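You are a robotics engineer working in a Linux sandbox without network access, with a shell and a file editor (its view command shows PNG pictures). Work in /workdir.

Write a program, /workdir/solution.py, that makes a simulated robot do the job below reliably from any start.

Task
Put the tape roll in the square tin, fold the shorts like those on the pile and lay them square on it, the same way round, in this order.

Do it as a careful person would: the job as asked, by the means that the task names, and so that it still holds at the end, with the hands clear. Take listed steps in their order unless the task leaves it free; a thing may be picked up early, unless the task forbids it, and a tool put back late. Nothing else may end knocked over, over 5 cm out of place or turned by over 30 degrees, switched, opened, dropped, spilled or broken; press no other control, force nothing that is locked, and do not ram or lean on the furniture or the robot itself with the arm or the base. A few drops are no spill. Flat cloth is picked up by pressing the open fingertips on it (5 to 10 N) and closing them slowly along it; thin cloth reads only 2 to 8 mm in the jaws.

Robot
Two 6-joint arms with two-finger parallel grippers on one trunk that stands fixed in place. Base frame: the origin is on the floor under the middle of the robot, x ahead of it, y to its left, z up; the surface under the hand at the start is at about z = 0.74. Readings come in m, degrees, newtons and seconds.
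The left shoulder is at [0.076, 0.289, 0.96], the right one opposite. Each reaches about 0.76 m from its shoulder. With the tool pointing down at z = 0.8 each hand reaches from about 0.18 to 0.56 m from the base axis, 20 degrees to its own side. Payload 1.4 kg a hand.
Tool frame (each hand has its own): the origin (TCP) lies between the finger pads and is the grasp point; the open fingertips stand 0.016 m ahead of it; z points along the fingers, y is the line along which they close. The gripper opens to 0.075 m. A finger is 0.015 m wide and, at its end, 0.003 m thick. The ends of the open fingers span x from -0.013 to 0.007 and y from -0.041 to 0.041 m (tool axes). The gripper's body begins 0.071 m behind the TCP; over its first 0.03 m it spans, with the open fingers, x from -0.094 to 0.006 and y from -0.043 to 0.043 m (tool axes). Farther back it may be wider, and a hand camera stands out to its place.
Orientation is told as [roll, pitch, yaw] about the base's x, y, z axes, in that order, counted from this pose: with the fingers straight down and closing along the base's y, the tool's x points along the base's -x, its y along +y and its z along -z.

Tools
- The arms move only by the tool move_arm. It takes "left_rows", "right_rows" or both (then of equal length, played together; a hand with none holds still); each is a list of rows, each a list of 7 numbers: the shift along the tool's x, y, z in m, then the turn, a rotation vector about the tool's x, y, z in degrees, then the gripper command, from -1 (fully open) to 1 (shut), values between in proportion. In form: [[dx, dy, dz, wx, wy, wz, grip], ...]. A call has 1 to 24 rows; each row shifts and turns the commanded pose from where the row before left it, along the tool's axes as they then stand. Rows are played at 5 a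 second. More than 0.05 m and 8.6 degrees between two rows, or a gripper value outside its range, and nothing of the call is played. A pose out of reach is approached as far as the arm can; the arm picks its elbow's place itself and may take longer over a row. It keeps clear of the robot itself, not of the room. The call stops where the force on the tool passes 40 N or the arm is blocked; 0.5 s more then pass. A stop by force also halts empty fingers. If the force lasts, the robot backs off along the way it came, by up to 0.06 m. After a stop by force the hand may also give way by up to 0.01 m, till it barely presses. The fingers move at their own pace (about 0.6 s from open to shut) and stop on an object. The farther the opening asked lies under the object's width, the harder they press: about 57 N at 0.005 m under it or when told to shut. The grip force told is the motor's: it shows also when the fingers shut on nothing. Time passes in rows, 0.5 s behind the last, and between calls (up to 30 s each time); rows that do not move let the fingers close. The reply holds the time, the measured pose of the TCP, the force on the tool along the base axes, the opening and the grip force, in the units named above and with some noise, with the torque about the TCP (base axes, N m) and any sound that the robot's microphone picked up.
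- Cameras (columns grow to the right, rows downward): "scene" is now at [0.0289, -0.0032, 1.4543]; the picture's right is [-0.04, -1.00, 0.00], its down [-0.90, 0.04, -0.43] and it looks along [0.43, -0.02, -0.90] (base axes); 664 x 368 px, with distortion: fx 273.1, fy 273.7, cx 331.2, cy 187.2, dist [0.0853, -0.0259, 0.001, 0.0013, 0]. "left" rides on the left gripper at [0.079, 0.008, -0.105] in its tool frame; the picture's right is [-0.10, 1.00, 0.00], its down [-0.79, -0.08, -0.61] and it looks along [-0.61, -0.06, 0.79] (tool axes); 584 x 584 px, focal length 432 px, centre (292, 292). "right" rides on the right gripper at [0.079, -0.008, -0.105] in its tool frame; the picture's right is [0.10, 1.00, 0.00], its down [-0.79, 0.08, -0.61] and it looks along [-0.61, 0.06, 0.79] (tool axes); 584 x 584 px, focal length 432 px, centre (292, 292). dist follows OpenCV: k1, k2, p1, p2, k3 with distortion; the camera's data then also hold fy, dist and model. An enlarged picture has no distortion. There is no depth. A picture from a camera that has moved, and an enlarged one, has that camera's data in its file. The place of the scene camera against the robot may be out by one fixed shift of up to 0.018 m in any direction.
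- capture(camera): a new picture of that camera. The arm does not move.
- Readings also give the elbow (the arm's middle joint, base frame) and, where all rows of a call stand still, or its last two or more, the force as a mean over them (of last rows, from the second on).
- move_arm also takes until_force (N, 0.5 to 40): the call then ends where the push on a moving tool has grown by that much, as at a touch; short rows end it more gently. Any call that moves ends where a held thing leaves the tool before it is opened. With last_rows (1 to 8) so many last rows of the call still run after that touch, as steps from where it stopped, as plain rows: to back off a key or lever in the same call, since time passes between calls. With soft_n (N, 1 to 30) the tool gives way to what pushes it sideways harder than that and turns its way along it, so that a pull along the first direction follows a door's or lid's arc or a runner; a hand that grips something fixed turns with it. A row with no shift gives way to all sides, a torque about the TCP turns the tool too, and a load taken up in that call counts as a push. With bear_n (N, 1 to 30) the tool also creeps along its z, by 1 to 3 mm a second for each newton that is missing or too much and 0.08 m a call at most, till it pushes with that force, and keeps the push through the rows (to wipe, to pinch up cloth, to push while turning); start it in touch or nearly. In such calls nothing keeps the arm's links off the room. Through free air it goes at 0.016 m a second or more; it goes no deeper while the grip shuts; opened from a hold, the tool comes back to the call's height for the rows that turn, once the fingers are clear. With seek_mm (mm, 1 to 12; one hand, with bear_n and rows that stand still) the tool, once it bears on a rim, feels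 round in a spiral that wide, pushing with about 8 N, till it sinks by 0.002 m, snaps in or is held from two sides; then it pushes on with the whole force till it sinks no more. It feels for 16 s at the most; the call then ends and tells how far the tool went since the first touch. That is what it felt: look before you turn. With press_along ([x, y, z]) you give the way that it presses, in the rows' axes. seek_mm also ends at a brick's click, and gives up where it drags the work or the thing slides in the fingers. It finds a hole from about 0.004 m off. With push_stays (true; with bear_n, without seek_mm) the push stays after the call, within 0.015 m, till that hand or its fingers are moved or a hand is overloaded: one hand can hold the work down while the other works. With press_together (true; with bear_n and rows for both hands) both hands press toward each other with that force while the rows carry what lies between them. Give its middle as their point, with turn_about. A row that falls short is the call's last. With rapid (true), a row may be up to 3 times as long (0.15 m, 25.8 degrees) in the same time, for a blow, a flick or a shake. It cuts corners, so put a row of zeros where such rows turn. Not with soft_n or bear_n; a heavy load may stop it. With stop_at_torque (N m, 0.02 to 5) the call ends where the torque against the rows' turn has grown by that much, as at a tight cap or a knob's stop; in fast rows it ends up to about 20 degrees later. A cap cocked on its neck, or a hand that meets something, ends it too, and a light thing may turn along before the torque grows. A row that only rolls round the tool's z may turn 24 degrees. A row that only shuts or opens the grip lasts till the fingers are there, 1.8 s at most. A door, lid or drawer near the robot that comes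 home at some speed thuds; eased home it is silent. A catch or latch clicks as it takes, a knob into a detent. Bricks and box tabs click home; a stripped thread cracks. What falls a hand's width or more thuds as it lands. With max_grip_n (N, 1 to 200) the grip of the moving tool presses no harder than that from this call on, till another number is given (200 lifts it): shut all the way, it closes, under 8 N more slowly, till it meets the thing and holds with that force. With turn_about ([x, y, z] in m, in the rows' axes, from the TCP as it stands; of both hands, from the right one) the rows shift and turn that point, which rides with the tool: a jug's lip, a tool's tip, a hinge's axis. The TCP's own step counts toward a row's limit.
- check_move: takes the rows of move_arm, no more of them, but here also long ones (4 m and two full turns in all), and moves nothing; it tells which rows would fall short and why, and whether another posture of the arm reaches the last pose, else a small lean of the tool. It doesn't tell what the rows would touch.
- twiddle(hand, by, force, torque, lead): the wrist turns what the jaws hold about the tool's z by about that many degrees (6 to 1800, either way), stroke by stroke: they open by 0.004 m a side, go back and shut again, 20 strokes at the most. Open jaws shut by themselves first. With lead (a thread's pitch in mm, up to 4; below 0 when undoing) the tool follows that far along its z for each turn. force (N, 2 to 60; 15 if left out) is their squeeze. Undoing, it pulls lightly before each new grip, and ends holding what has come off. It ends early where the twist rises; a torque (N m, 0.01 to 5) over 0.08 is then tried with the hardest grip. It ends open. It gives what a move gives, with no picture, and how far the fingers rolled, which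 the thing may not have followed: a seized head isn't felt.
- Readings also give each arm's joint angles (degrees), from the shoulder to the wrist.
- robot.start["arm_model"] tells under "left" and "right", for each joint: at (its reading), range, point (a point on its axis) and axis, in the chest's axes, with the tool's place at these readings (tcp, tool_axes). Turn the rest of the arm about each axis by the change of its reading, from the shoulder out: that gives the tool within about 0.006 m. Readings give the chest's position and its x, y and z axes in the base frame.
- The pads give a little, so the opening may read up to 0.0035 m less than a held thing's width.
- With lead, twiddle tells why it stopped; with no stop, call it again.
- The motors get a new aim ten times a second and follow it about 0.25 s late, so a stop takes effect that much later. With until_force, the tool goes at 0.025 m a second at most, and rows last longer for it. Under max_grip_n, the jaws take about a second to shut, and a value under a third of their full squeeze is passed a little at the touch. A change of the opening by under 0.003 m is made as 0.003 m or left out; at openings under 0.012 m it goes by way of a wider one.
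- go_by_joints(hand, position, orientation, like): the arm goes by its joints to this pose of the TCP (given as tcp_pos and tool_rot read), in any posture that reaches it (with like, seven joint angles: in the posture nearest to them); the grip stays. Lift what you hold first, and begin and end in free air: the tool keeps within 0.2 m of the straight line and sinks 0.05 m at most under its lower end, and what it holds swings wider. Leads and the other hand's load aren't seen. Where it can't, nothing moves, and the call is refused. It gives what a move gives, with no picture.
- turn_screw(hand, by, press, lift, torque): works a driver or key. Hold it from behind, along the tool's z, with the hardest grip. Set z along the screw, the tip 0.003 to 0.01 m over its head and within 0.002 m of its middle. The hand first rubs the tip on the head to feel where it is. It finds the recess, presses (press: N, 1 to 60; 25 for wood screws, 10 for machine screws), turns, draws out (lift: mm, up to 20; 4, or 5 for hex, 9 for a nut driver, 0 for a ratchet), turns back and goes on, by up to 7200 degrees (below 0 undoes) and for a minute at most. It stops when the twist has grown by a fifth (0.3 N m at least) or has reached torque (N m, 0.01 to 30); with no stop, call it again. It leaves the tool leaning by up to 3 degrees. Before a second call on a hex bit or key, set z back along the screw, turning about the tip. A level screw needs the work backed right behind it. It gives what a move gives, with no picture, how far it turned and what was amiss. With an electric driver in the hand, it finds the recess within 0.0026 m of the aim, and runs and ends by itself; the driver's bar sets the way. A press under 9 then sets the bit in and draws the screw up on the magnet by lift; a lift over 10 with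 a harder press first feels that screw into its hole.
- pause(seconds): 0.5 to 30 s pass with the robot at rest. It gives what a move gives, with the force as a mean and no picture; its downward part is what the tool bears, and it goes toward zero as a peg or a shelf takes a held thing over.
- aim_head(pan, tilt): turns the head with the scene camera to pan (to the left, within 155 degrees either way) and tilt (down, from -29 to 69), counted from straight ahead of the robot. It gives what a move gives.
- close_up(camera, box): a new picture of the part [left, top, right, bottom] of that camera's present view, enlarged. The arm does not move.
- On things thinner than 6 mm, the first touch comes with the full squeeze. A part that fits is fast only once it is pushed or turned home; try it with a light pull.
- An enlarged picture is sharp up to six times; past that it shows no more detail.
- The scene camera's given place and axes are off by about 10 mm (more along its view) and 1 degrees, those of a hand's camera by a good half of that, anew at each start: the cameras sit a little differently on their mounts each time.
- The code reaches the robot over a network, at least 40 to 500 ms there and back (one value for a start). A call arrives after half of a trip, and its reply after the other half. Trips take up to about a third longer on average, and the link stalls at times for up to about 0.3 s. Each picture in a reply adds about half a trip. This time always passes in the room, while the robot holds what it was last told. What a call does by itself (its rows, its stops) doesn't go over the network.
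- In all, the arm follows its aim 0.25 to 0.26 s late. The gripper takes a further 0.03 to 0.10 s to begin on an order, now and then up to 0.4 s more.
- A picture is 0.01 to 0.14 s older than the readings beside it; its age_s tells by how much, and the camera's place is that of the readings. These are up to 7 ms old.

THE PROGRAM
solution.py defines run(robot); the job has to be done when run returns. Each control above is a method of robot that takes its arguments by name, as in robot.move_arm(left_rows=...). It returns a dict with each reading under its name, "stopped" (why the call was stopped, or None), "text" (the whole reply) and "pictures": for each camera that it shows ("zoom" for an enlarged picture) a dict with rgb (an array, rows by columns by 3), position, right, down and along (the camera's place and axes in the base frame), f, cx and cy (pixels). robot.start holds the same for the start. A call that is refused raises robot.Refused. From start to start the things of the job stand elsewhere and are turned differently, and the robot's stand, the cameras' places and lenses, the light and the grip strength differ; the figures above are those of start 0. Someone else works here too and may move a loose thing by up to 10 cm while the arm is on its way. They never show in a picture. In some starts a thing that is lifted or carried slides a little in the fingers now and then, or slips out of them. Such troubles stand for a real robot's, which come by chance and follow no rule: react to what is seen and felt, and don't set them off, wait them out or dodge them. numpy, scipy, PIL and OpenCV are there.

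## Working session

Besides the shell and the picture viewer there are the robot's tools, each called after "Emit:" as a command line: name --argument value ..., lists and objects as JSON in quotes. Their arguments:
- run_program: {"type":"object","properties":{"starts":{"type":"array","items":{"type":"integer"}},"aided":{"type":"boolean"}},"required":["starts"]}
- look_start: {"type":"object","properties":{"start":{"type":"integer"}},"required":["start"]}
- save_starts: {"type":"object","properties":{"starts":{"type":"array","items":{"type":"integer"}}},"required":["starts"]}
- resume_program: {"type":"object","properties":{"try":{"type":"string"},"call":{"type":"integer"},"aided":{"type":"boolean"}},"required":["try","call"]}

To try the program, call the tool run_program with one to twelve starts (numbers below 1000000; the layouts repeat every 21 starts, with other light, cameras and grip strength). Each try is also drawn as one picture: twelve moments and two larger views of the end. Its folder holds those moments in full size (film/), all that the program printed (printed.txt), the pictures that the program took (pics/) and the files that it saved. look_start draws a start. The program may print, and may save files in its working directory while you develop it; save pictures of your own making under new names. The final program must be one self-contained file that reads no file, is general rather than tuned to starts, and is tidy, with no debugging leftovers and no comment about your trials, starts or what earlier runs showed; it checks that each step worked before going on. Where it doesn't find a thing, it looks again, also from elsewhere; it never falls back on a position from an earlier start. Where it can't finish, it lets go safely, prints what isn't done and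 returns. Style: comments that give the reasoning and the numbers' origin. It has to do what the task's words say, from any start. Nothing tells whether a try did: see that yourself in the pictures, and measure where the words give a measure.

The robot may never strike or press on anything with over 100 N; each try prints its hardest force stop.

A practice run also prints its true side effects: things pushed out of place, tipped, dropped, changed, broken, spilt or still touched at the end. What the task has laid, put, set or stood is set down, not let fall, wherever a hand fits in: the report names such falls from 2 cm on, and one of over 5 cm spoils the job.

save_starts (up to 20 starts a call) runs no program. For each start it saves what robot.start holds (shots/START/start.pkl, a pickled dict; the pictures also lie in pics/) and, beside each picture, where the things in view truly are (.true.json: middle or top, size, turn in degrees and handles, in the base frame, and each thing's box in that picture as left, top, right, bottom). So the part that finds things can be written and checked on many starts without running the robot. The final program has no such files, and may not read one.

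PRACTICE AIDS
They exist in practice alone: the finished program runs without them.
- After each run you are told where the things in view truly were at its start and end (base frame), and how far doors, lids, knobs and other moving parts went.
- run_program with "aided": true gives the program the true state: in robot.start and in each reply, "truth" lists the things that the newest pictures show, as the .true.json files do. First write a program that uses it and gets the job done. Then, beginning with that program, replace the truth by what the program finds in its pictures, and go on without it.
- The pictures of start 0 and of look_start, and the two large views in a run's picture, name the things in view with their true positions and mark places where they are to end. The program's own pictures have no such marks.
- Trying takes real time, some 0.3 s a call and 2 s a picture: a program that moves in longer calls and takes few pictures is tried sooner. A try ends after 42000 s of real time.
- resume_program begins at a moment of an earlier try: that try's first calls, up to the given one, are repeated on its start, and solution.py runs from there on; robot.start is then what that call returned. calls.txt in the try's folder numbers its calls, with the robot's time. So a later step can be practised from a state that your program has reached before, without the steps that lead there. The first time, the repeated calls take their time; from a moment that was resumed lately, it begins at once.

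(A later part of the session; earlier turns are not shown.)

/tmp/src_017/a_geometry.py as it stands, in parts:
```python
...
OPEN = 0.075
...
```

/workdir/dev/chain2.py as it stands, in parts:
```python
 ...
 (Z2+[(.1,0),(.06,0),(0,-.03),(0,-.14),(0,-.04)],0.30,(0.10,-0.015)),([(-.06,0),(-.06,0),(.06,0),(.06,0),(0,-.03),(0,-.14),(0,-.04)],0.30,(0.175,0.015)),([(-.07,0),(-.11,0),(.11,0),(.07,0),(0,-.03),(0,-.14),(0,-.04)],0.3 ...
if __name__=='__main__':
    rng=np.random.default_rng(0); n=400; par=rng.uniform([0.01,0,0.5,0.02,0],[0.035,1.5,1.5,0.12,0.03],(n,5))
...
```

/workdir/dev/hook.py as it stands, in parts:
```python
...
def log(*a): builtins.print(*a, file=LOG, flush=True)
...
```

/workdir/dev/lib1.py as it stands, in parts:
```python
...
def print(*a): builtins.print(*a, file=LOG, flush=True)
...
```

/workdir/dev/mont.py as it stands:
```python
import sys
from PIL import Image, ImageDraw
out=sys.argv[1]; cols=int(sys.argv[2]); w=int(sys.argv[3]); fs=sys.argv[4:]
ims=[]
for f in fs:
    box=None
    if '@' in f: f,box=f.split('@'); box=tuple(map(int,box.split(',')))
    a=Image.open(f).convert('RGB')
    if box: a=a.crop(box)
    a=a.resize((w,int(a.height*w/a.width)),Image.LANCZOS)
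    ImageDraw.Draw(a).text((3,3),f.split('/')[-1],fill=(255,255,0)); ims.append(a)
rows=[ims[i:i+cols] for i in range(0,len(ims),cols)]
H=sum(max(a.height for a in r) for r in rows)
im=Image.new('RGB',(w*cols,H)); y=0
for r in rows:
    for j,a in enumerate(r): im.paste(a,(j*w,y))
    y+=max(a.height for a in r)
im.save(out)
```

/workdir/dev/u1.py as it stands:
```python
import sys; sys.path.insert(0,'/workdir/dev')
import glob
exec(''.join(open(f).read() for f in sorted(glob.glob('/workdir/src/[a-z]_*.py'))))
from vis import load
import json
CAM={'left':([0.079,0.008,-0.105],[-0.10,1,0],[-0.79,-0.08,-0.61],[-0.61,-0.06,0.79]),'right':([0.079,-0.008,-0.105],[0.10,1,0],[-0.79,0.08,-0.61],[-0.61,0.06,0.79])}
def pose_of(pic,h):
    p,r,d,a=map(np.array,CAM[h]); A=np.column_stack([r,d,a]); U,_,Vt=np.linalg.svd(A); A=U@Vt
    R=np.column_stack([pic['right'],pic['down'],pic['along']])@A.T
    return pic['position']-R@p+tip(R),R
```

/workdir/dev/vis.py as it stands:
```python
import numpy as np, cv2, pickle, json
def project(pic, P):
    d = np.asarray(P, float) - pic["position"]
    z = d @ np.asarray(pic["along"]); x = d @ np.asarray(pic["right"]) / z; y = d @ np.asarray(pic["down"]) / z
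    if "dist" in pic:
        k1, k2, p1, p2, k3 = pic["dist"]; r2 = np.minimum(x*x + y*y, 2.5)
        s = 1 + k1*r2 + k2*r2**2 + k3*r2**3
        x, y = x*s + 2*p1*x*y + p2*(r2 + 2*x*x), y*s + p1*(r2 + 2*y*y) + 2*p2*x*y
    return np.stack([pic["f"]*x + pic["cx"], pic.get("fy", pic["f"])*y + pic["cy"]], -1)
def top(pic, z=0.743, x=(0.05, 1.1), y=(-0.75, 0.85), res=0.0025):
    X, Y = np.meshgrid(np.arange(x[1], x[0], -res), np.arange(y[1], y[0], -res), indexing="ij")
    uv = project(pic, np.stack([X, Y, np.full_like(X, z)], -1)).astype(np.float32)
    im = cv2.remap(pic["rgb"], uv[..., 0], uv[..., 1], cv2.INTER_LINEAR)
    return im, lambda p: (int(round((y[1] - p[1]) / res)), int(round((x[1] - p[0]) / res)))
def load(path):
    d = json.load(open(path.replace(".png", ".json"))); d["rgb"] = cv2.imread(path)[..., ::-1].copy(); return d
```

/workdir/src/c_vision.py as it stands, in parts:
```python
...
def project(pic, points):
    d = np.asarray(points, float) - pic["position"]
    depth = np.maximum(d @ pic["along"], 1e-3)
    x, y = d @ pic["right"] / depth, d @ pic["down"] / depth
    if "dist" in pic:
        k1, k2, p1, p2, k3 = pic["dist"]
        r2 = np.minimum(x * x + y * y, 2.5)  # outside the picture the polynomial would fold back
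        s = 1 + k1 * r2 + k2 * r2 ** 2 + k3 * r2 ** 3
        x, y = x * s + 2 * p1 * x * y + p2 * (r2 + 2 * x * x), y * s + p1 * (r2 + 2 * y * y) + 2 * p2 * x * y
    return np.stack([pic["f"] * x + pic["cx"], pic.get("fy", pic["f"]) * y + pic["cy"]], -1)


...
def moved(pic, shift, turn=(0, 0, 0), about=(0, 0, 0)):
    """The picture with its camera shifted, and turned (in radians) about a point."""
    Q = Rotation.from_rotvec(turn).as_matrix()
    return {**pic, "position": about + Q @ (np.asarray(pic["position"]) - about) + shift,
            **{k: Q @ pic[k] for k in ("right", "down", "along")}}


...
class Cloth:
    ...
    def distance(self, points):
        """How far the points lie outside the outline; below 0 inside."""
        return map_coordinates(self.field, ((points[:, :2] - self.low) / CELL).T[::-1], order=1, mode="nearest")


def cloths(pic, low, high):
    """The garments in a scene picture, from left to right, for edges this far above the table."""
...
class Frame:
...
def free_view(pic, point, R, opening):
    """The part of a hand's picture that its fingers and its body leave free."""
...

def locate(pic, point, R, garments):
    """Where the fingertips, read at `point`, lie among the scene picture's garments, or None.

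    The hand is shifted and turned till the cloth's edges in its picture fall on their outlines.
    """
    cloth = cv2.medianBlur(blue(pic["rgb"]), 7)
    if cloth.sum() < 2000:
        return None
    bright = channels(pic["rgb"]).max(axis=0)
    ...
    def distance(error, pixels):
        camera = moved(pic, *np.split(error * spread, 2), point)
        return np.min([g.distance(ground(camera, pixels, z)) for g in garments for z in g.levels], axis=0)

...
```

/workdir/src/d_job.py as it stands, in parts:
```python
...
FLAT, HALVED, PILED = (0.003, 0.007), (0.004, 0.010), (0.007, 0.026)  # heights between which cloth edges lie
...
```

Emit:
run_program --starts '[75,63,69,82,67,72,66,70]' --aided true

```text
start 75: the program crashed; ended at 94 s after 59 calls; force stops 0; side effects: none; picture: runs/018_start75/film.png
truly, at the start (base frame, m): tape roll middle [0.346, -0.155, 0.749], turned 104.0 degrees; tin top [0.469, -0.322, 0.744], turned -85.0 degrees; blue work shorts middle [0.543, 0.247, 0.743], its own corners (two of the hem, then the upper outer ends) [[0.278, 0.542, 0.747], [0.334, -0.09, 0.746], [0.801, 0.07, 0.747], [0.766, 0.462, 0.751]], the middle of its top edge [0.784, 0.268, 0.742], 100% lying open; square tin middle [0.469, -0.322, 0.755], turned -85.0 degrees
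truly, at the end (base frame, m): tape roll middle [0.346, -0.155, 0.749], turned 104.0 degrees; tin top [0.469, -0.322, 0.744], turned -85.0 degrees; blue work shorts middle [0.557, 0.1, 0.746], its own corners (two of the hem, then the upper outer ends) [[0.358, -0.101, 0.763], [0.334, -0.091, 0.742], [0.8, 0.071, 0.744], [0.801, 0.077, 0.757]], the middle of its top edge [0.781, 0.262, 0.757], 51% lying open; square tin middle [0.469, -0.322, 0.755], turned -85.0 degrees; folded work shorts middle [0.734, -0.231, 0.764], turned -105.0 degrees; folded work shorts middle [0.735, -0.228, 0.748], turned -108.0 degrees
Traceback (most recent call last):
  File "solution.py", line 871, in run
    pile, ends = job.take_up(shorts)
                 ~~~~~~~~~~~^^^^^^^^
  File "solution.py", line 769, in take_up
    holds = {h: (p + fix[h], R) for h, (p, R) in holds.items()}
                     ~~~^^^
TypeError: 'NoneType' object is not subscriptable

start 63: the program ran to its end; ended at 131 s after 84 calls; force stops 0; side effects: none; picture: runs/018_start63/film.png
truly, at the start (base frame, m): tape roll middle [0.384, -0.188, 0.749], turned -75.0 degrees; tin top [0.384, -0.368, 0.744], turned -93.0 degrees; blue work shorts middle [0.534, 0.186, 0.743], its own corners (two of the hem, then the upper outer ends) [[0.312, 0.514, 0.747], [0.281, -0.119, 0.746], [0.765, -0.024, 0.747], [0.784, 0.368, 0.751]], the middle of its top edge [0.775, 0.174, 0.742], 100% lying open; square tin middle [0.384, -0.368, 0.755], turned -93.0 degrees
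truly, at the end (base frame, m): tape roll middle [0.384, -0.188, 0.749], turned -75.0 degrees; tin top [0.384, -0.368, 0.744], turned -93.0 degrees; blue work shorts middle [0.634, -0.322, 0.785], its own corners (two of the hem, then the upper outer ends) [[0.669, -0.44, 0.774], [0.702, -0.477, 0.783], [0.66, -0.379, 0.775], [0.763, -0.375, 0.782]], the middle of its top edge [0.695, -0.205, 0.773], 28% lying open; square tin middle [0.384, -0.368, 0.755], turned -93.0 degrees

start 69: the program ran to its end; ended at 130 s after 85 calls; force stops 0; side effects: none; picture: runs/018_start69/film.png
truly, at the start (base frame, m): tape roll middle [0.341, -0.273, 0.749], turned 86.0 degrees; tin top [0.435, -0.395, 0.744], turned -88.0 degrees; blue work shorts middle [0.534, 0.17, 0.743], its own corners (two of the hem, then the upper outer ends) [[0.283, 0.477, 0.747], [0.31, -0.157, 0.746], [0.784, -0.018, 0.747], [0.767, 0.375, 0.751]], the middle of its top edge [0.776, 0.18, 0.742], 100% lying open; square tin middle [0.435, -0.395, 0.755], turned -88.0 degrees
truly, at the end (base frame, m): tape roll middle [0.341, -0.273, 0.749], turned 86.0 degrees; tin top [0.435, -0.395, 0.744], turned -88.0 degrees; blue work shorts middle [0.627, -0.244, 0.786], its own corners (two of the hem, then the upper outer ends) [[0.73, -0.399, 0.774], [0.566, -0.178, 0.766], [0.574, -0.203, 0.781], [0.768, -0.333, 0.775]], the middle of its top edge [0.672, -0.219, 0.773], 30% lying open; square tin middle [0.435, -0.395, 0.755], turned -88.0 degrees

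start 82: the program ran to its end; ended at 129 s after 80 calls; force stops 0; side effects: none; picture: runs/018_start82/film.png
truly, at the start (base frame, m): tape roll middle [0.459, -0.12, 0.749], turned 123.0 degrees; tin top [0.455, -0.255, 0.744], turned -85.0 degrees; blue work shorts middle [0.532, 0.313, 0.743], its own corners (two of the hem, then the upper outer ends) [[0.268, 0.609, 0.747], [0.321, -0.023, 0.746], [0.789, 0.135, 0.747], [0.756, 0.527, 0.751]], the middle of its top edge [0.773, 0.333, 0.742], 100% lying open; square tin middle [0.455, -0.255, 0.755], turned -85.0 degrees
truly, at the end (base frame, m): tape roll middle [0.459, -0.12, 0.749], turned 123.0 degrees; tin top [0.455, -0.255, 0.744], turned -85.0 degrees; blue work shorts middle [0.75, -0.111, 0.784], its own corners (two of the hem, then the upper outer ends) [[0.768, -0.243, 0.773], [0.823, -0.285, 0.769], [0.81, -0.179, 0.774], [0.901, -0.149, 0.781]], the middle of its top edge [0.866, -0.004, 0.776], 30% lying open

start 67: the program crashed; ended at 91 s after 62 calls; force stops 0; side effects: none; picture: runs/018_start67/film.png
truly, at the start (base frame, m): tape roll middle [0.391, -0.118, 0.749], turned 75.0 degrees; tin top [0.367, -0.285, 0.744], turned -93.0 degrees; blue work shorts middle [0.524, 0.266, 0.743], its own corners (two of the hem, then the upper outer ends) [[0.306, 0.597, 0.747], [0.267, -0.036, 0.746], [0.753, 0.053, 0.747], [0.777, 0.446, 0.751]], the middle of its top edge [0.766, 0.251, 0.742], 100% lying open; square tin middle [0.367, -0.285, 0.755], turned -93.0 degrees
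truly, at the end (base frame, m): tape roll middle [0.391, -0.118, 0.749], turned 75.0 degrees; tin top [0.367, -0.285, 0.744], turned -93.0 degrees; blue work shorts middle [0.514, 0.119, 0.745], its own corners (two of the hem, then the upper outer ends) [[0.285, -0.041, 0.768], [0.267, -0.037, 0.742], [0.753, 0.053, 0.743], [0.749, 0.053, 0.755]], the middle of its top edge [0.761, 0.24, 0.761], 51% lying open; square tin middle [0.367, -0.285, 0.755], turned -93.0 degrees; folded work shorts middle [0.665, -0.221, 0.764], turned -102.0 degrees; folded work shorts middle [0.658, -0.224, 0.748], turned -104.0 degrees
Traceback (most recent call last):
  File "solution.py", line 871, in run
    pile, ends = job.take_up(shorts)
                 ~~~~~~~~~~~^^^^^^^^
  File "solution.py", line 769, in take_up
    holds = {h: (p + fix[h], R) for h, (p, R) in holds.items()}
                     ~~~^^^
TypeError: 'NoneType' object is not subscriptable

start 72: the program ran to its end; ended at 161 s after 103 calls; force stops 0; side effects: none; picture: runs/018_start72/film.png
truly, at the start (base frame, m): tape roll middle [0.24, -0.218, 0.749], turned -35.0 degrees; tin top [0.25, -0.324, 0.744], turned -4.0 degrees; blue work shorts middle [0.425, 0.165, 0.743], its own corners (two of the hem, then the upper outer ends) [[0.2, 0.491, 0.747], [0.174, -0.143, 0.746], [0.658, -0.043, 0.747], [0.673, 0.349, 0.751]], the middle of its top edge [0.666, 0.155, 0.742], 100% lying open; square tin middle [0.25, -0.324, 0.755], turned -4.0 degrees; folded work shorts middle [0.508, -0.341, 0.764], turned -79.0 degrees; folded work shorts middle [0.504, -0.346, 0.748], turned -81.0 degrees
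truly, at the end (base frame, m): tape roll middle [0.24, -0.226, 0.749], turned -35.0 degrees; tin top [0.25, -0.324, 0.744], turned -3.0 degrees; blue work shorts middle [0.46, -0.297, 0.781], its own corners (two of the hem, then the upper outer ends) [[0.558, -0.457, 0.774], [0.292, -0.253, 0.741], [0.466, -0.174, 0.759], [0.601, -0.475, 0.774]], the middle of its top edge [0.468, -0.345, 0.773], 34% lying open; square tin middle [0.25, -0.324, 0.755], turned -3.0 degrees

start 66: the program ran to its end; ended at 120 s after 78 calls; force stops 0; side effects: none; picture: runs/018_start66/film.png
truly, at the start (base frame, m): tape roll middle [0.3, -0.24, 0.749], turned 80.0 degrees; tin top [0.298, -0.38, 0.744], turned -93.0 degrees; blue work shorts middle [0.451, 0.173, 0.743], its own corners (two of the hem, then the upper outer ends) [[0.231, 0.503, 0.747], [0.197, -0.131, 0.746], [0.682, -0.038, 0.747], [0.703, 0.354, 0.751]], the middle of its top edge [0.693, 0.16, 0.742], 100% lying open; square tin middle [0.298, -0.38, 0.755], turned -93.0 degrees; folded work shorts middle [0.597, -0.317, 0.764], turned -87.0 degrees; folded work shorts middle [0.592, -0.326, 0.748], turned -89.0 degrees
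truly, at the end (base frame, m): tape roll middle [0.3, -0.24, 0.749], turned 80.0 degrees; tin top [0.298, -0.38, 0.744], turned -93.0 degrees; blue work shorts middle [0.574, -0.3, 0.783], its own corners (two of the hem, then the upper outer ends) [[0.637, -0.43, 0.773], [0.677, -0.425, 0.774], [0.733, -0.349, 0.775], [0.71, -0.351, 0.799]], the middle of its top edge [0.687, -0.171, 0.776], 30% lying open; square tin middle [0.298, -0.38, 0.755], turned -93.0 degrees

start 70: the program crashed; ended at 73 s after 57 calls; force stops 0; side effects: none; picture: runs/018_start70/film.png
truly, at the start (base frame, m): tape roll middle [0.437, -0.116, 0.749], turned -74.0 degrees; tin top [0.491, -0.24, 0.744], turned -80.0 degrees; blue work shorts middle [0.512, 0.333, 0.743], its own corners (two of the hem, then the upper outer ends) [[0.22, 0.602, 0.747], [0.334, -0.022, 0.746], [0.785, 0.181, 0.747], [0.713, 0.568, 0.751]], the middle of its top edge [0.749, 0.376, 0.742], 100% lying open; square tin middle [0.491, -0.24, 0.755], turned -80.0 degrees
truly, at the end (base frame, m): tape roll middle [0.437, -0.116, 0.749], turned -74.0 degrees; tin top [0.491, -0.24, 0.744], turned -80.0 degrees; blue work shorts middle [0.536, 0.195, 0.746], its own corners (two of the hem, then the upper outer ends) [[0.352, -0.016, 0.764], [0.335, -0.023, 0.742], [0.783, 0.184, 0.745], [0.779, 0.199, 0.755]], the middle of its top edge [0.744, 0.375, 0.753], 51% lying open; square tin middle [0.491, -0.24, 0.755], turned -80.0 degrees; folded work shorts middle [0.726, -0.134, 0.764], turned -79.0 degrees; folded work shorts middle [0.721, -0.148, 0.748], turned -82.0 degrees
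Traceback (most recent call last):
  File "solution.py", line 871, in run
    pile, ends = job.take_up(shorts)
                 ~~~~~~~~~~~^^^^^^^^
  File "solution.py", line 765, in take_up
    ends = {h: (p + fix[h], R) for h, (p, R) in ends.items()}
                    ~~~^^^
TypeError: 'NoneType' object is not subscriptable
```

```bash
cd /workdir && for s in 63 66 69 72 82; do echo "== $s"; grep -v "locate (" runs/018_start$s/log.txt | cut -c1-170 | sed 's/stopped in //; s/the held thing.*//; s/, .short.*//'; done; for s in 67 70 75; do echo "== $s"; cut -c1-150 runs/018_start$s/log.txt | sed 's/stopped in //; s/the held thing.*//; s/, .short.*//'| tr -s ' ' | tr '\n' '|'; done
```

```text
== 63
pile 0 0.5387 -0.1803 2.6757
variant {'close': 'rows', 'open': 0.05, 'F1': 12, 'tilt': 2, 'inset': 0.008
  mount {'l': '(3,2,-2)', 'r': '(4,-1,4)'}
  sight {'l': '(8,-4)'}
  sight {'l': '(4,20)'}
  pinch l w=8.0 d=(-2,-8,1) r=[-2  1  0] F=[-2 -1 11]
folded HL(2.9,-30.9,2.6) HR(0.1,-31.8,0.3) WR(48.0,-19.5,0.5) WL(48.4,-16.7,1.5) N(47.6,0.3,0.6) top 0.768 0.52 w (750,750)
  sight {'l': '(20,2)', 'r': '(14,-11)'}
  sight {'l': '(11,14)', 'r': '(22,-4)'}
  pinch l w=8.3 d=(-2,-2,2) r=[0 0 0] F=[ 1  0 14] r w=9.0 d=(-2,1,-2) r=[1 1 0] F=[-1 -1 22]
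    rapid 4 1.5
  landed 0.100 HL(11.7,-24.7,3.3) HR(17.4,-29.7,3.4) WR(8.8,-21.5,3.4) WL(17.4,-20.1,3.3) N(9.4,-3.0,3.3) top 0.842 0.19 w (74,69)
laid A HL(10.6,-25.1,3.3) HR(15.3,-30.5,3.7) WR(8.6,-21.6,3.4) WL(17.4,-20.1,3.3) N(9.4,-3.0,3.3) top 0.818 0.25 w (71,69)
    rapid 4 1.4
  landed 0.100 HL(18.6,-20.1,3.4) HR(24.4,-25.4,1.5) WR(16.3,-20.6,3.8) WL(26.9,-15.5,2.8) N(12.4,-2.9,3.3) top 0.84 0.21 w (69,69)
laid L HL(11.3,-23.5,3.5) HR(15.5,-30.5,3.3) WR(15.1,-21.3,3.5) WL(23.1,-18.0,4.7) N(12.4,-2.9,3.3) top 0.823 0.28 w (69,69)
    rapid 5 2.0
  landed 0.105 HL(7.8,-28.4,5.2) HR(11.3,-27.5,3.3) WR(-0.8,-17.3,4.0) WL(3.6,-17.2,3.3) N(5.7,0.2,4.7) top 0.862 0.18 w (46,46)
laid B HL(6.0,-28.7,3.4) HR(11.2,-27.5,3.4) WR(-1.0,-17.2,3.3) WL(3.6,-17.2,3.3) N(5.6,0.3,4.3) top 0.824 0.2 w (44,46)
    rapid 4 1.5
  landed 0.100 HL(14.5,-26.1,3.3) HR(18.1,-29.9,4.1) WR(11.3,-20.4,3.5) WL(21.3,-20.0,3.3) N(15.5,-3.1,3.3) top 0.84 0.21 w (44,46)
end HL(11.8,-26.5,3.4) HR(14.9,-30.4,4.3) WR(11.2,-20.4,3.5) WL(21.5,-20.5,4.2) N(15.5,-3.2,3.3) top 0.82 0.28 w (750,750)
== 66
pile 3 0.4582 -0.1741 3.0189
variant {'close': 'rows', 'open': 0.05, 'F1': 12, 'tilt': 6, 'inset': 0.016
  mount {'l': '(14,1,-6)', 'r': '(6,-0,-4)'}
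  sight {'l': '(3,-7)'}
  sight {'l': '(-9,7)'}
    stop 30.7 row 4 (left hand): 
  pinch l w=6.2 d=(5,7,3) r=[ 1 -1  0] F=[ 1  0 13]
folded HL(1.4,-30.7,2.3) HR(0.2,-31.8,0.2) WR(48.0,-19.7,0.5) WL(48.0,-17.3,1.6) N(47.7,0.1,0.9) top 0.769 0.51 w (749,749)
  sight {'l': '(17,-1)', 'r': '(17,-17)'}
  sight {'l': '(1,15)', 'r': '(17,5)'}
  pinch l w=8.6 d=(-3,-3,-1) r=[-1  1  0] F=[-1  1 14] r w=4.3 d=(5,2,2) r=[ 1 -1  0] F=[-1 -2 25]
    rapid 4 1.4
  landed 0.150 HL(26.8,-20.6,0.6) HR(29.1,-21.0,0.2) WR(23.3,-18.7,3.4) WL(27.4,-15.4,1.1) N(14.7,-2.5,3.3) top 0.838 0.18 w (66,43)
laid L HL(16.9,-26.9,3.3) HR(20.8,-26.7,3.3) WR(18.5,-20.1,3.4) WL(24.7,-18.1,4.8) N(14.9,-2.5,3.3) top 0.821 0.27 w (62,43)
    rapid 5 2.1
  landed 0.150 HL(11.6,-25.8,4.7) HR(8.9,-25.1,4.5) WR(3.8,-16.2,5.2) WL(7.5,-17.1,3.4) N(8.1,1.8,4.1) top 0.837 0.19 w (51,43)
laid B HL(10.0,-26.6,4.0) HR(8.1,-25.6,3.4) WR(3.4,-16.5,3.4) WL(7.5,-17.1,3.3) N(8.0,1.8,3.7) top 0.822 0.2 w (51,43)
    rapid 4 1.6
  landed 0.150 HL(20.0,-24.5,3.6) HR(22.9,-24.7,2.7) WR(32.5,-17.3,0.1) WL(33.3,-17.3,1.2) N(32.7,1.4,0.8) top 0.833 0.24 w (51,43)
laid C HL(16.0,-26.2,3.3) HR(20.5,-25.7,3.4) WR(27.2,-19.2,2.9) WL(25.3,-19.3,4.9) N(27.0,-0.7,4.8) top 0.805 0.31 w (51,43)
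    rapid 4 1.6
  landed 0.190 HL(27.8,-23.4,0.2) HR(32.4,-23.1,0.1) WR(27.1,-18.3,2.5) WL(33.8,-15.9,0.1) N(22.5,-1.4,3.3) top 0.831 0.2 w (51,43)
end HL(16.5,-26.5,3.3) HR(20.5,-26.2,3.4) WR(26.5,-18.9,3.5) WL(24.2,-19.0,5.9) N(22.9,-0.9,3.6) top 0.821 0.3 w (749,749)
== 69
pile 6 0.5168 -0.2151 15.5658
variant {'close': 'one', 'open': 0.05, 'F1': 12, 'tilt': 2, 'inset': 0.016
  mount {'l': '(7,-2,-4)', 'r': '(6,-0,1)'}
  sight {'l': '(-4,12)'}
  sight {'l': '(-3,-5)'}
  pinch l w=6.5 d=(1,-10,2) r=[-2  0  0] F=[ 1 -2 13]
folded HL(1.0,-33.6,1.5) HR(0.1,-31.8,0.2) WR(48.0,-19.7,0.2) WL(47.7,-21.1,1.1) N(47.6,-1.8,2.4) top 0.769 0.53 w (749,749)
  sight {'l': '(-3,29)', 'r': '(2,2)'}
  sight {'l': '(-18,20)', 'r': '(-2,7)'}
  pinch l w=3.4 d=(-1,-1,-4) r=[-1  0  0] F=[ 1  0 12] r w=4.4 d=(-4,-0,0) r=[0 1 0] F=[-2 -1 22]
    rapid 5 1.6
  landed 0.110 HL(9.4,-23.6,4.5) HR(-8.9,0.2,1.7) WR(-8.7,-3.0,1.3) WL(2.7,-17.8,3.5) N(0.9,-6.8,3.3) top 0.854 0.24 w (31,31)
laid B HL(7.4,-24.6,3.7) HR(-10.1,-0.2,0.7) WR(-8.7,-3.2,1.0) WL(2.7,-17.8,3.3) N(0.9,-6.8,3.3) top 0.834 0.22 w (31,31)
    rapid 4 1.6
  landed 0.110 HL(15.7,-20.1,3.3) HR(8.1,0.9,3.3) WR(10.1,-1.5,4.1) WL(25.1,-15.9,3.3) N(23.6,-3.8,3.3) top 0.846 0.25 w (31,31)
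laid C HL(14.4,-21.7,3.3) HR(7.4,0.8,3.1) WR(9.9,-1.6,3.9) WL(23.5,-17.1,4.3) N(23.2,-1.9,5.7) top 0.831 0.33 w (31,31)
    rapid 4 1.5
  landed 0.110 HL(19.5,-19.6,3.3) HR(6.7,1.5,3.9) WR(6.4,-0.7,4.3) WL(24.1,-15.8,3.3) N(17.0,-3.9,3.3) top 0.843 0.23 w (31,31)
laid A HL(15.7,-23.2,3.4) HR(5.8,1.0,3.2) WR(6.1,-1.1,4.0) WL(22.4,-17.4,4.3) N(17.3,-3.7,3.4) top 0.831 0.3 w (31,31)
    rapid 4 1.4
  landed 0.145 HL(22.2,-20.4,3.4) HR(7.3,2.6,4.4) WR(6.8,-0.0,5.3) WL(21.1,-18.2,3.4) N(14.8,-4.6,3.3) top 0.842 0.2 w (31,31)
end HL(15.6,-23.4,3.4) HR(5.7,2.3,2.6) WR(5.8,-0.4,4.1) WL(21.0,-18.1,3.5) N(14.8,-4.5,3.3) top 0.832 0.3 w (746,746)
== 72
pile 9 0.3476 -0.2183 11.0848
variant {'close': 'rows', 'open': 0.05, 'F1': 12, 'tilt': 6, 'inset': 0.008
  mount {'l': '(4,-4,-7)', 'r': '(-5,2,7)'}
  sight {'l': '(-2,-25)'}
  sight {'l': '(7,13)'}
  pinch l w=1.2 d=(2,10,-0) r=[2 0 0] F=[ 0  2 12]
  pinch l w=0.0 d=(2,10,-1) r=[3 0 0] F=[ 1  3 13]
  pinch l w=8.7 d=(2,12,-0) r=[3 0 0] F=[ 1  1 15]
folded HL(0.9,-33.7,1.5) HR(0.2,-31.8,0.2) WR(48.0,-19.5,0.3) WL(47.3,-19.3,1.0) N(47.4,-1.1,2.4) top 0.771 0.51 w (746,750)
  PLAY failed 84.4 None [('left hand out of reach, approached as far as the arm can', 'row 4 (row 4: the arm would meet the other arm; short by 0.013 m and 0.0 degrees)')
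  PLAY failed 87.7 None [('left hand out of reach, approached as far as the arm can', 'row 4 (row 4: the arm would meet the other arm; short by 0.012 m and 1.0 degrees)')
  sight {'l': '(23,-26)', 'r': '(13,-37)'}
  sight {'l': '(-51,-6)', 'r': '(16,4)'}
  pinch l w=4.0 d=(15,-7,3) r=[-2 -3  1] F=[ 0  2 20] r w=3.7 d=(4,3,2) r=[ 1 -1  0] F=[ 0  0 22]
    rapid 4 1.6
  landed 0.150 HL(18.2,-25.3,3.9) HR(-6.7,-2.2,0.1) WR(13.9,2.6,0.5) WL(19.2,-28.6,3.9) N(7.6,-14.3,3.5) top 0.844 0.29 w (37,36)
laid C HL(15.0,-26.7,3.6) HR(-7.1,-2.5,0.2) WR(13.7,2.8,0.8) WL(17.4,-28.2,3.7) N(6.0,-13.9,3.3) top 0.834 0.29 w (38,36)
  PLAY failed 131.6 None [('left hand out of reach, approached as far as the arm can', 'row 11 (row 11: the arm would meet the other arm; short by 0.003 m and 0.0 degrees
    rapid 4 1.5
  landed 0.150 HL(16.7,-25.8,4.2) HR(-7.2,-2.6,0.2) WR(13.4,2.1,1.7) WL(18.4,-27.0,3.6) N(5.3,-14.9,3.6) top 0.834 0.3 w (37,36)
laid A HL(14.0,-25.7,3.8) HR(-7.2,-2.6,0.2) WR(13.0,2.4,1.8) WL(17.3,-27.3,3.7) N(4.7,-14.7,3.3) top 0.837 0.28 w (39,36)
    stop 139.8 row 12 (left hand): the arm was blocked (arm near the other
  PLAY failed 139.8 row 12 (left hand): the arm was blocked (arm near the other arm); the commanded pose is now the measured one []
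    rapid 4 1.4
  landed 0.150 HL(22.0,-23.7,3.8) HR(-7.2,-2.7,0.2) WR(12.6,1.8,1.8) WL(19.3,-29.8,3.9) N(7.5,-15.3,3.4) top 0.836 0.31 w (37,36)
laid L HL(14.5,-26.4,5.1) HR(-7.2,-2.7,0.2) WR(12.4,2.1,2.0) WL(16.3,-30.2,3.9) N(5.8,-14.9,3.5) top 0.841 0.31 w (39,36)
    rapid 4 1.4
  landed 0.200 HL(24.8,-24.5,1.5) HR(-5.8,-2.5,0.2) WR(12.3,1.8,1.4) WL(21.3,-29.7,0.8) N(11.6,-15.1,3.4) top 0.839 0.32 w (37,36)
end HL(16.1,-27.5,3.4) HR(-6.1,-2.3,0.1) WR(12.5,2.1,1.9) WL(19.9,-30.1,3.4) N(9.4,-14.7,3.3) top 0.831 0.34 w (750,750)
== 82
pile 19 0.6418 0.0314 3.2801
variant {'close': 'rows', 'open': 0.05, 'F1': 8, 'tilt': 6, 'inset': 0.016
  mount {'l': '(4,3,4)', 'r': '(9,-4,3)'}
  sight {'l': '(-4,9)'}
  sight {'l': '(-20,41)'}
  pinch l w=5.7 d=(1,10,3) r=[2 0 0] F=[1 1 8]
folded HL(0.7,-30.9,1.4) HR(0.1,-31.8,0.2) WR(48.0,-19.8,0.5) WL(47.9,-17.6,1.5) N(47.9,0.0,0.9) top 0.768 0.52 w (750,750)
  sight {'l': '(2,14)', 'r': '(14,18)'}
  sight {'l': '(-2,31)', 'r': '(9,27)'}
  pinch l w=7.4 d=(4,-2,1) r=[-1 -1  0] F=[ 0  1 13] r w=7.6 d=(2,5,-1) r=[ 2 -1  1] F=[ 1 -2 22]
    rapid 4 1.7
  landed 0.110 HL(17.0,-28.6,3.7) HR(23.7,-28.1,0.1) WR(13.9,-22.3,3.3) WL(24.4,-17.5,3.4) N(11.4,-4.2,3.3) top 0.843 0.18 w (62,51)
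laid L HL(11.4,-28.6,3.3) HR(16.1,-32.2,2.9) WR(13.7,-22.4,3.4) WL(22.7,-18.3,4.0) N(11.5,-4.1,3.3) top 0.824 0.27 w (62,53)
    rapid 5 1.6
  landed 0.110 HL(14.8,-30.0,5.4) HR(13.2,-31.3,3.3) WR(3.8,-23.2,3.7) WL(5.7,-19.6,3.3) N(5.0,-7.2,3.6) top 0.839 0.17 w (51,51)
laid B HL(11.9,-30.6,3.0) HR(13.2,-31.4,3.0) WR(3.7,-23.3,3.3) WL(5.7,-19.6,3.3) N(5.0,-7.2,3.4) top 0.822 0.2 w (51,51)
    rapid 4 1.8
  landed 0.110 HL(13.4,-28.1,3.3) HR(17.0,-28.7,4.1) WR(24.3,-24.1,3.3) WL(25.5,-20.4,4.6) N(24.4,-5.8,3.8) top 0.841 0.21 w (48,51)
laid C HL(13.2,-28.6,3.3) HR(15.0,-30.7,3.3) WR(24.2,-24.1,3.4) WL(25.1,-20.4,4.7) N(24.3,-5.9,3.9) top 0.814 0.29 w (51,51)
    rapid 4 1.6
  landed 0.135 HL(15.8,-27.4,3.4) HR(20.7,-30.5,0.1) WR(17.5,-22.2,3.5) WL(26.0,-19.1,2.6) N(22.3,-5.2,3.3) top 0.829 0.23 w (46,51)
end HL(11.0,-28.1,3.3) HR(16.3,-32.6,2.9) WR(15.6,-22.0,3.4) WL(24.8,-19.5,4.1) N(22.2,-4.8,3.6) top 0.826 0.3 w (747,750)
== 67
pile 4 0.5655 -0.0431 -11.4229|variant {'close': 'one', 'open': 0.05, 'F1': 8, 'tilt': 2, 'inset': 0.008| mount {'l': '(-4,3,3)', 'r': '(5,1,-3)'}| locate (-28,-16,-3)| locate (-27,-17,1)| sight {'l': '(28,15)'}| locate (-19,-12,-0)| locate (-19,-13,4)| sight {'l': '(20,13)'}| pinch l w=2.4 d=(-1,-9,3) r=[-1 0 0] F=[-1 -2 8]| pinch l w=2.4 d=(-0,-13,2) r=[-2 0 0] F=[ 1 -2 11]| pinch l w=2.4 d=(-2,-16,2) r=[-3 1 0] F=[ 2 0 16]|folded HL(1.9,-32.1,2.8) HR(0.1,-31.8,0.2) WR(48.0,-19.7,0.3) WL(47.6,-19.7,1.5) N(47.6,-1.0,2.1) top 0.77 0.51 w (750,750)| locate (-23,0,0)| locate (-23,4,-1)| locate (-31,-22,-0)| locate (-26,5,-1)| locate (-35,-20,4)| locate (-26,5,-1)| sight {'l': '(35,22)', 'r': '(22,-4)'}| locate None| locate (-28,-5,1)| sight None|== 70
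pile 7 0.5724 -0.0148 10.9577|variant {'close': 'one', 'open': 0.05, 'F1': 8, 'tilt': 6, 'inset': 0.016| mount {'l': '(-5,2,1)', 'r': '(-1,1,0)'}| locate (21,3,3)| locate (24,3,1)| sight {'l': '(-23,-5)'}| locate (37,-11,2)| locate (39,-12,0)| sight {'l': '(-38,12)'}| pinch l w=0.0 d=(1,8,3) r=[2 0 0] F=[0 2 8]| pinch l w=1.9 d=(4,7,3) r=[ 2 -1 0] F=[ 1 0 10]| pinch l w=2.5 d=(0,6,2) r=[2 0 0] F=[-2 0 12]|folded HL(2.0,-31.4,2.4) HR(0.2,-31.8,0.2) WR(47.9,-19.4,0.5) WL(47.8,-17.8,1.5) N(47.5,0.1,1.3) top 0.769 0.51 w (748,750)| locate (27,5,-1)| locate (19,-33,-1)| locate (17,-9,-0)| locate (1,10,-0)| locate (23,4,-1)| locate None| sight None|== 75
pile 12 0.6499 -0.0488 -15.1032|variant {'close': 'one', 'open': 0.05, 'F1': 12, 'tilt': 2, 'inset': 0.008| mount {'l': '(3,-4,4)', 'r': '(-9,2,9)'}| locate (-0,-12,-2)| sight {'l': '(3,9)'}| locate (8,-38,-1)| locate (7,-38,-0)| sight {'l': '(-8,36)'}| pinch l w=2.3 d=(4,-3,2) r=[-1 -1 0] F=[ 3 0 12]| pinch l w=2.5 d=(0,-11,1) r=[-2 0 0] F=[ 1 0 15]| pinch l w=2.5 d=(0,-10,1) r=[-2 0 0] F=[ 0 -1 16]|folded HL(2.5,-33.0,2.3) HR(0.1,-31.8,0.2) WR(47.9,-19.6,0.4) WL(48.1,-19.0,1.7) N(47.6,-0.4,1.7) top 0.769 0.51 w (749,751)| locate (-21,-14,-1)| locate (-14,-12,-1)| locate (-17,-13,-2)| locate (-4,26,1)| locate (-18,-13,-2)| locate (-14,-10,-2)| sight {'l': '(17,12)', 'r': '(11,11)'}| locate None| locate (1,-22,-1)| sight None|
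```

```bash
cd /workdir && for s in 67 70 75 72; do ls runs/018_start$s/pics | grep -E "(left|right|scene).png" | tail -12 | tr '\n' ' '; echo; done; cat > dev/loc.py <<'E'
"""loc.py dir:pic ... : replays locate and draws the scene outlines into the hand pictures"""
exec(open('/workdir/dev/u1.py').read())
import os
def case(d,n):
    f=glob.glob(f'{d}/pics/{int(n):03d}_*.png')[0]; h=f.split('_')[-1][:-4]; pic=load(f); p,R=pose_of(pic,h)
    m=[l for l in open(d+'/log.txt') if 'mount' in l][0]; m=np.array(eval(eval(m.split('mount')[1])[h[0]]))/1000
    pic=moved(pic,R@m); pic['free']=free_view(pic,p,R,OPEN)
    sc=load([s for s in sorted(glob.glob(d+'/pics/*scene.png')) if s<f][-1])
    low=max(cloths(sc,*FLAT),key=lambda c:c.area)
    g=(low if low.area>0.2 else max(cloths(sc,*HALVED),key=lambda c:c.area),min(cloths(sc,*PILED),key=lambda c:c.area))
    return pic,p,R,g
if __name__=='__main__':
    src=open('src/c_vision.py').read(); a=src.index('def locate'); exec(re.sub(r'    return point \+.*','    return error*spread,fitting,rim,abs(distance(error, rim) * weight) < 1',src[a:]))
    ims=[]
    for arg in sys.argv[1:]:
        d,n=arg.split(':'); pic,p,R,g=case('runs/'+d.replace('s','_start'),n); r=locate(pic,p,R,g); im=np.uint8(255*(pic['rgb']/255)**0.7)
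        if r is not None:
            e,fit,rim,ok=r; print(arg,(e*[1000,1000,1000,57,57,57]).round(1),round(fit,2),len(rim)); cam=moved(pic,e[:3],e[3:],p)
            for c in g:
                for z in c.levels:
                    o=c.outline+z*Z; o=o[(o-cam['position'])@cam['along']>0.03]
                    for q in project(cam,o): cv2.circle(im,tuple(np.int32(np.clip(q,-9,999))),1,(255,255,0))
            for q,k in zip(rim,ok): cv2.circle(im,tuple(map(int,q)),2,(0,255,0) if k else (255,0,0),-1)
        cv2.putText(im,arg,(3,20),0,0.7,(255,0,0),2); ims.append(cv2.resize(im,(380,380),interpolation=cv2.INTER_AREA))
    while len(ims)%4: ims.append(ims[0]*0)
    cv2.imwrite('m0.png',np.vstack([np.hstack(ims[i:i+4]) for i in range(0,len(ims),4)])[...,::-1])
E
```

```text
026_left.png 053_scene.png 055_scene.png 056_scene.png 060_left.png 061_right.png 064_left.png 065_right.png 069_left.png 070_right.png 075_left.png 076_right.png 
018_left.png 022_left.png 025_left.png 051_scene.png 053_scene.png 054_scene.png 057_left.png 058_right.png 062_left.png 063_right.png 067_left.png 068_right.png 
023_left.png 050_scene.png 052_scene.png 053_scene.png 057_left.png 058_right.png 061_left.png 062_right.png 066_left.png 067_right.png 072_left.png 073_right.png 
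060_right.png 063_left.png 064_right.png 068_left.png 069_right.png 074_left.png 075_right.png 078_left.png 079_right.png 083_left.png 084_right.png 096_scene.png 
```

```bash
cd /workdir && python dev/loc.py 018s67:75 018s75:72 018s70:58 018s70:63 018s70:68 018s75:58 018s75:62 018s75:61 018s72:74 018s72:83 018s72:84 018s67:64
```

```text
018s70:58 [ 22.1 -22.9  -5.1   0.1   1.6  -3.6] 0.72 109
018s70:63 [ 3.2 10.7  0.2  2.3  1.3 -1.9] 1.0 79
018s70:68 [ 25.6 -17.1  -7.3  -0.8   1.6  -2.6] 0.71 152
018s75:58 [-14.1 -12.4  -0.6  -0.6   0.5   2. ] 1.0 118
018s75:62 [-14.6 -13.8  -1.   -0.3   0.1   2.3] 1.0 131
018s75:61 [-17.  -13.7  -3.2   0.4   0.9   0.3] 1.0 174
018s72:74 [33.   6.9 -0.1 -0.1  1.7  4.7] 0.84 186
018s72:83 [52.9  6.8 -1.9 -0.2  0.   4.2] 0.98 160
018s72:84 [-12.7  -1.2   0.4  -0.2  -0.3   1. ] 1.0 81
018s67:64 [-32.  -26.6  -0.5  -0.2   0.4  -1.6] 1.0 112
```

View /workdir/m0.png

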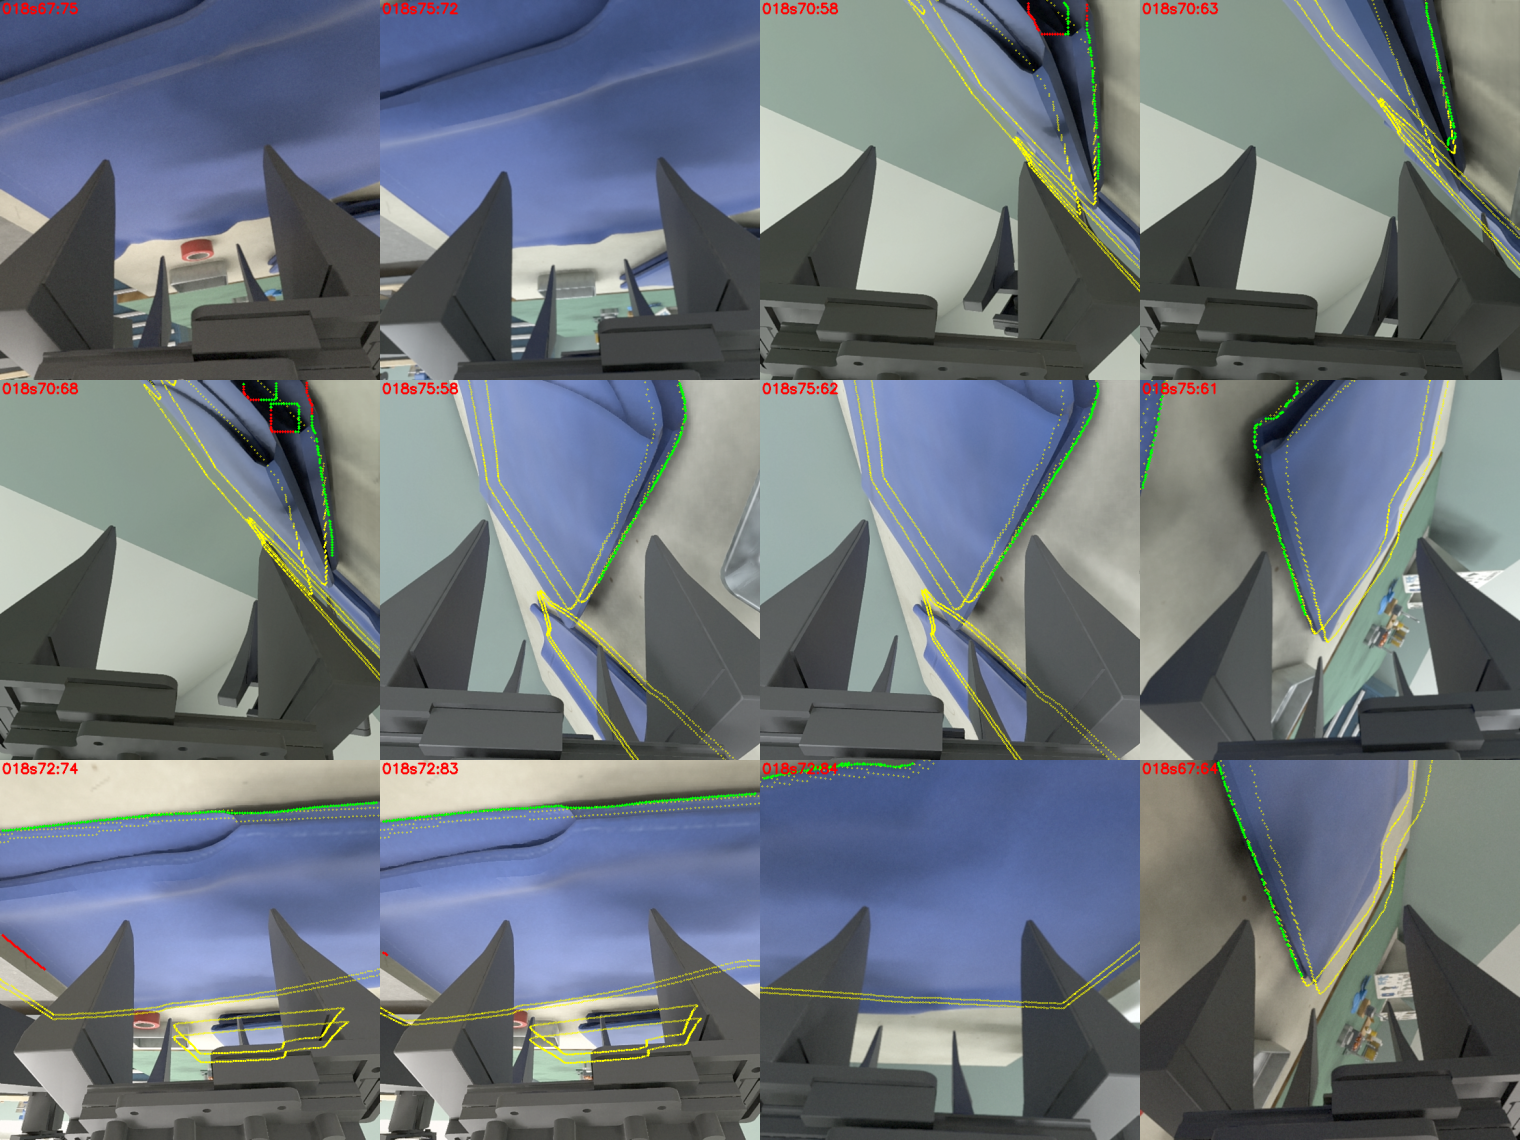

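```bash
cd /workdir && ls runs/018_start75/film runs/018_start66/film | tr '\n' ' '; ls runs/014_start9/pics | grep png | tr '\n' ' '; python dev/mont.py m0.png 3 520 $(ls runs/018_start75/film/* | tail -3) $(ls runs/018_start70/film/* | tail -3 | head -1) $(ls runs/018_start67/film/* | tail -3 | head -1)  $(for s in 63 66 82 72; do ls runs/018_start$s/pics/*zoom.png | tail -2 | head -1; done)
```

```text
runs/018_start66/film: 00_0s.png 01_6s.png 02_14s.png 03_31s.png 04_44s.png 05_48s.png 06_54s.png 07_66s.png 08_79s.png 09_94s.png 10_108s.png 11_120s.png  runs/018_start75/film: 00_0s.png 01_6s.png 02_16s.png 03_22s.png 04_33s.png 05_46s.png 06_58s.png 07_69s.png 08_71s.png 09_71s.png 10_83s.png 11_94s.png 000_left.png 000_right.png 000_scene.png 003_scene.png 004_zoom.png 013_zoom.png 019_right.png 027_scene.png 029_zoom.png 031_left.png 032_right.png 036_zoom.png 
```

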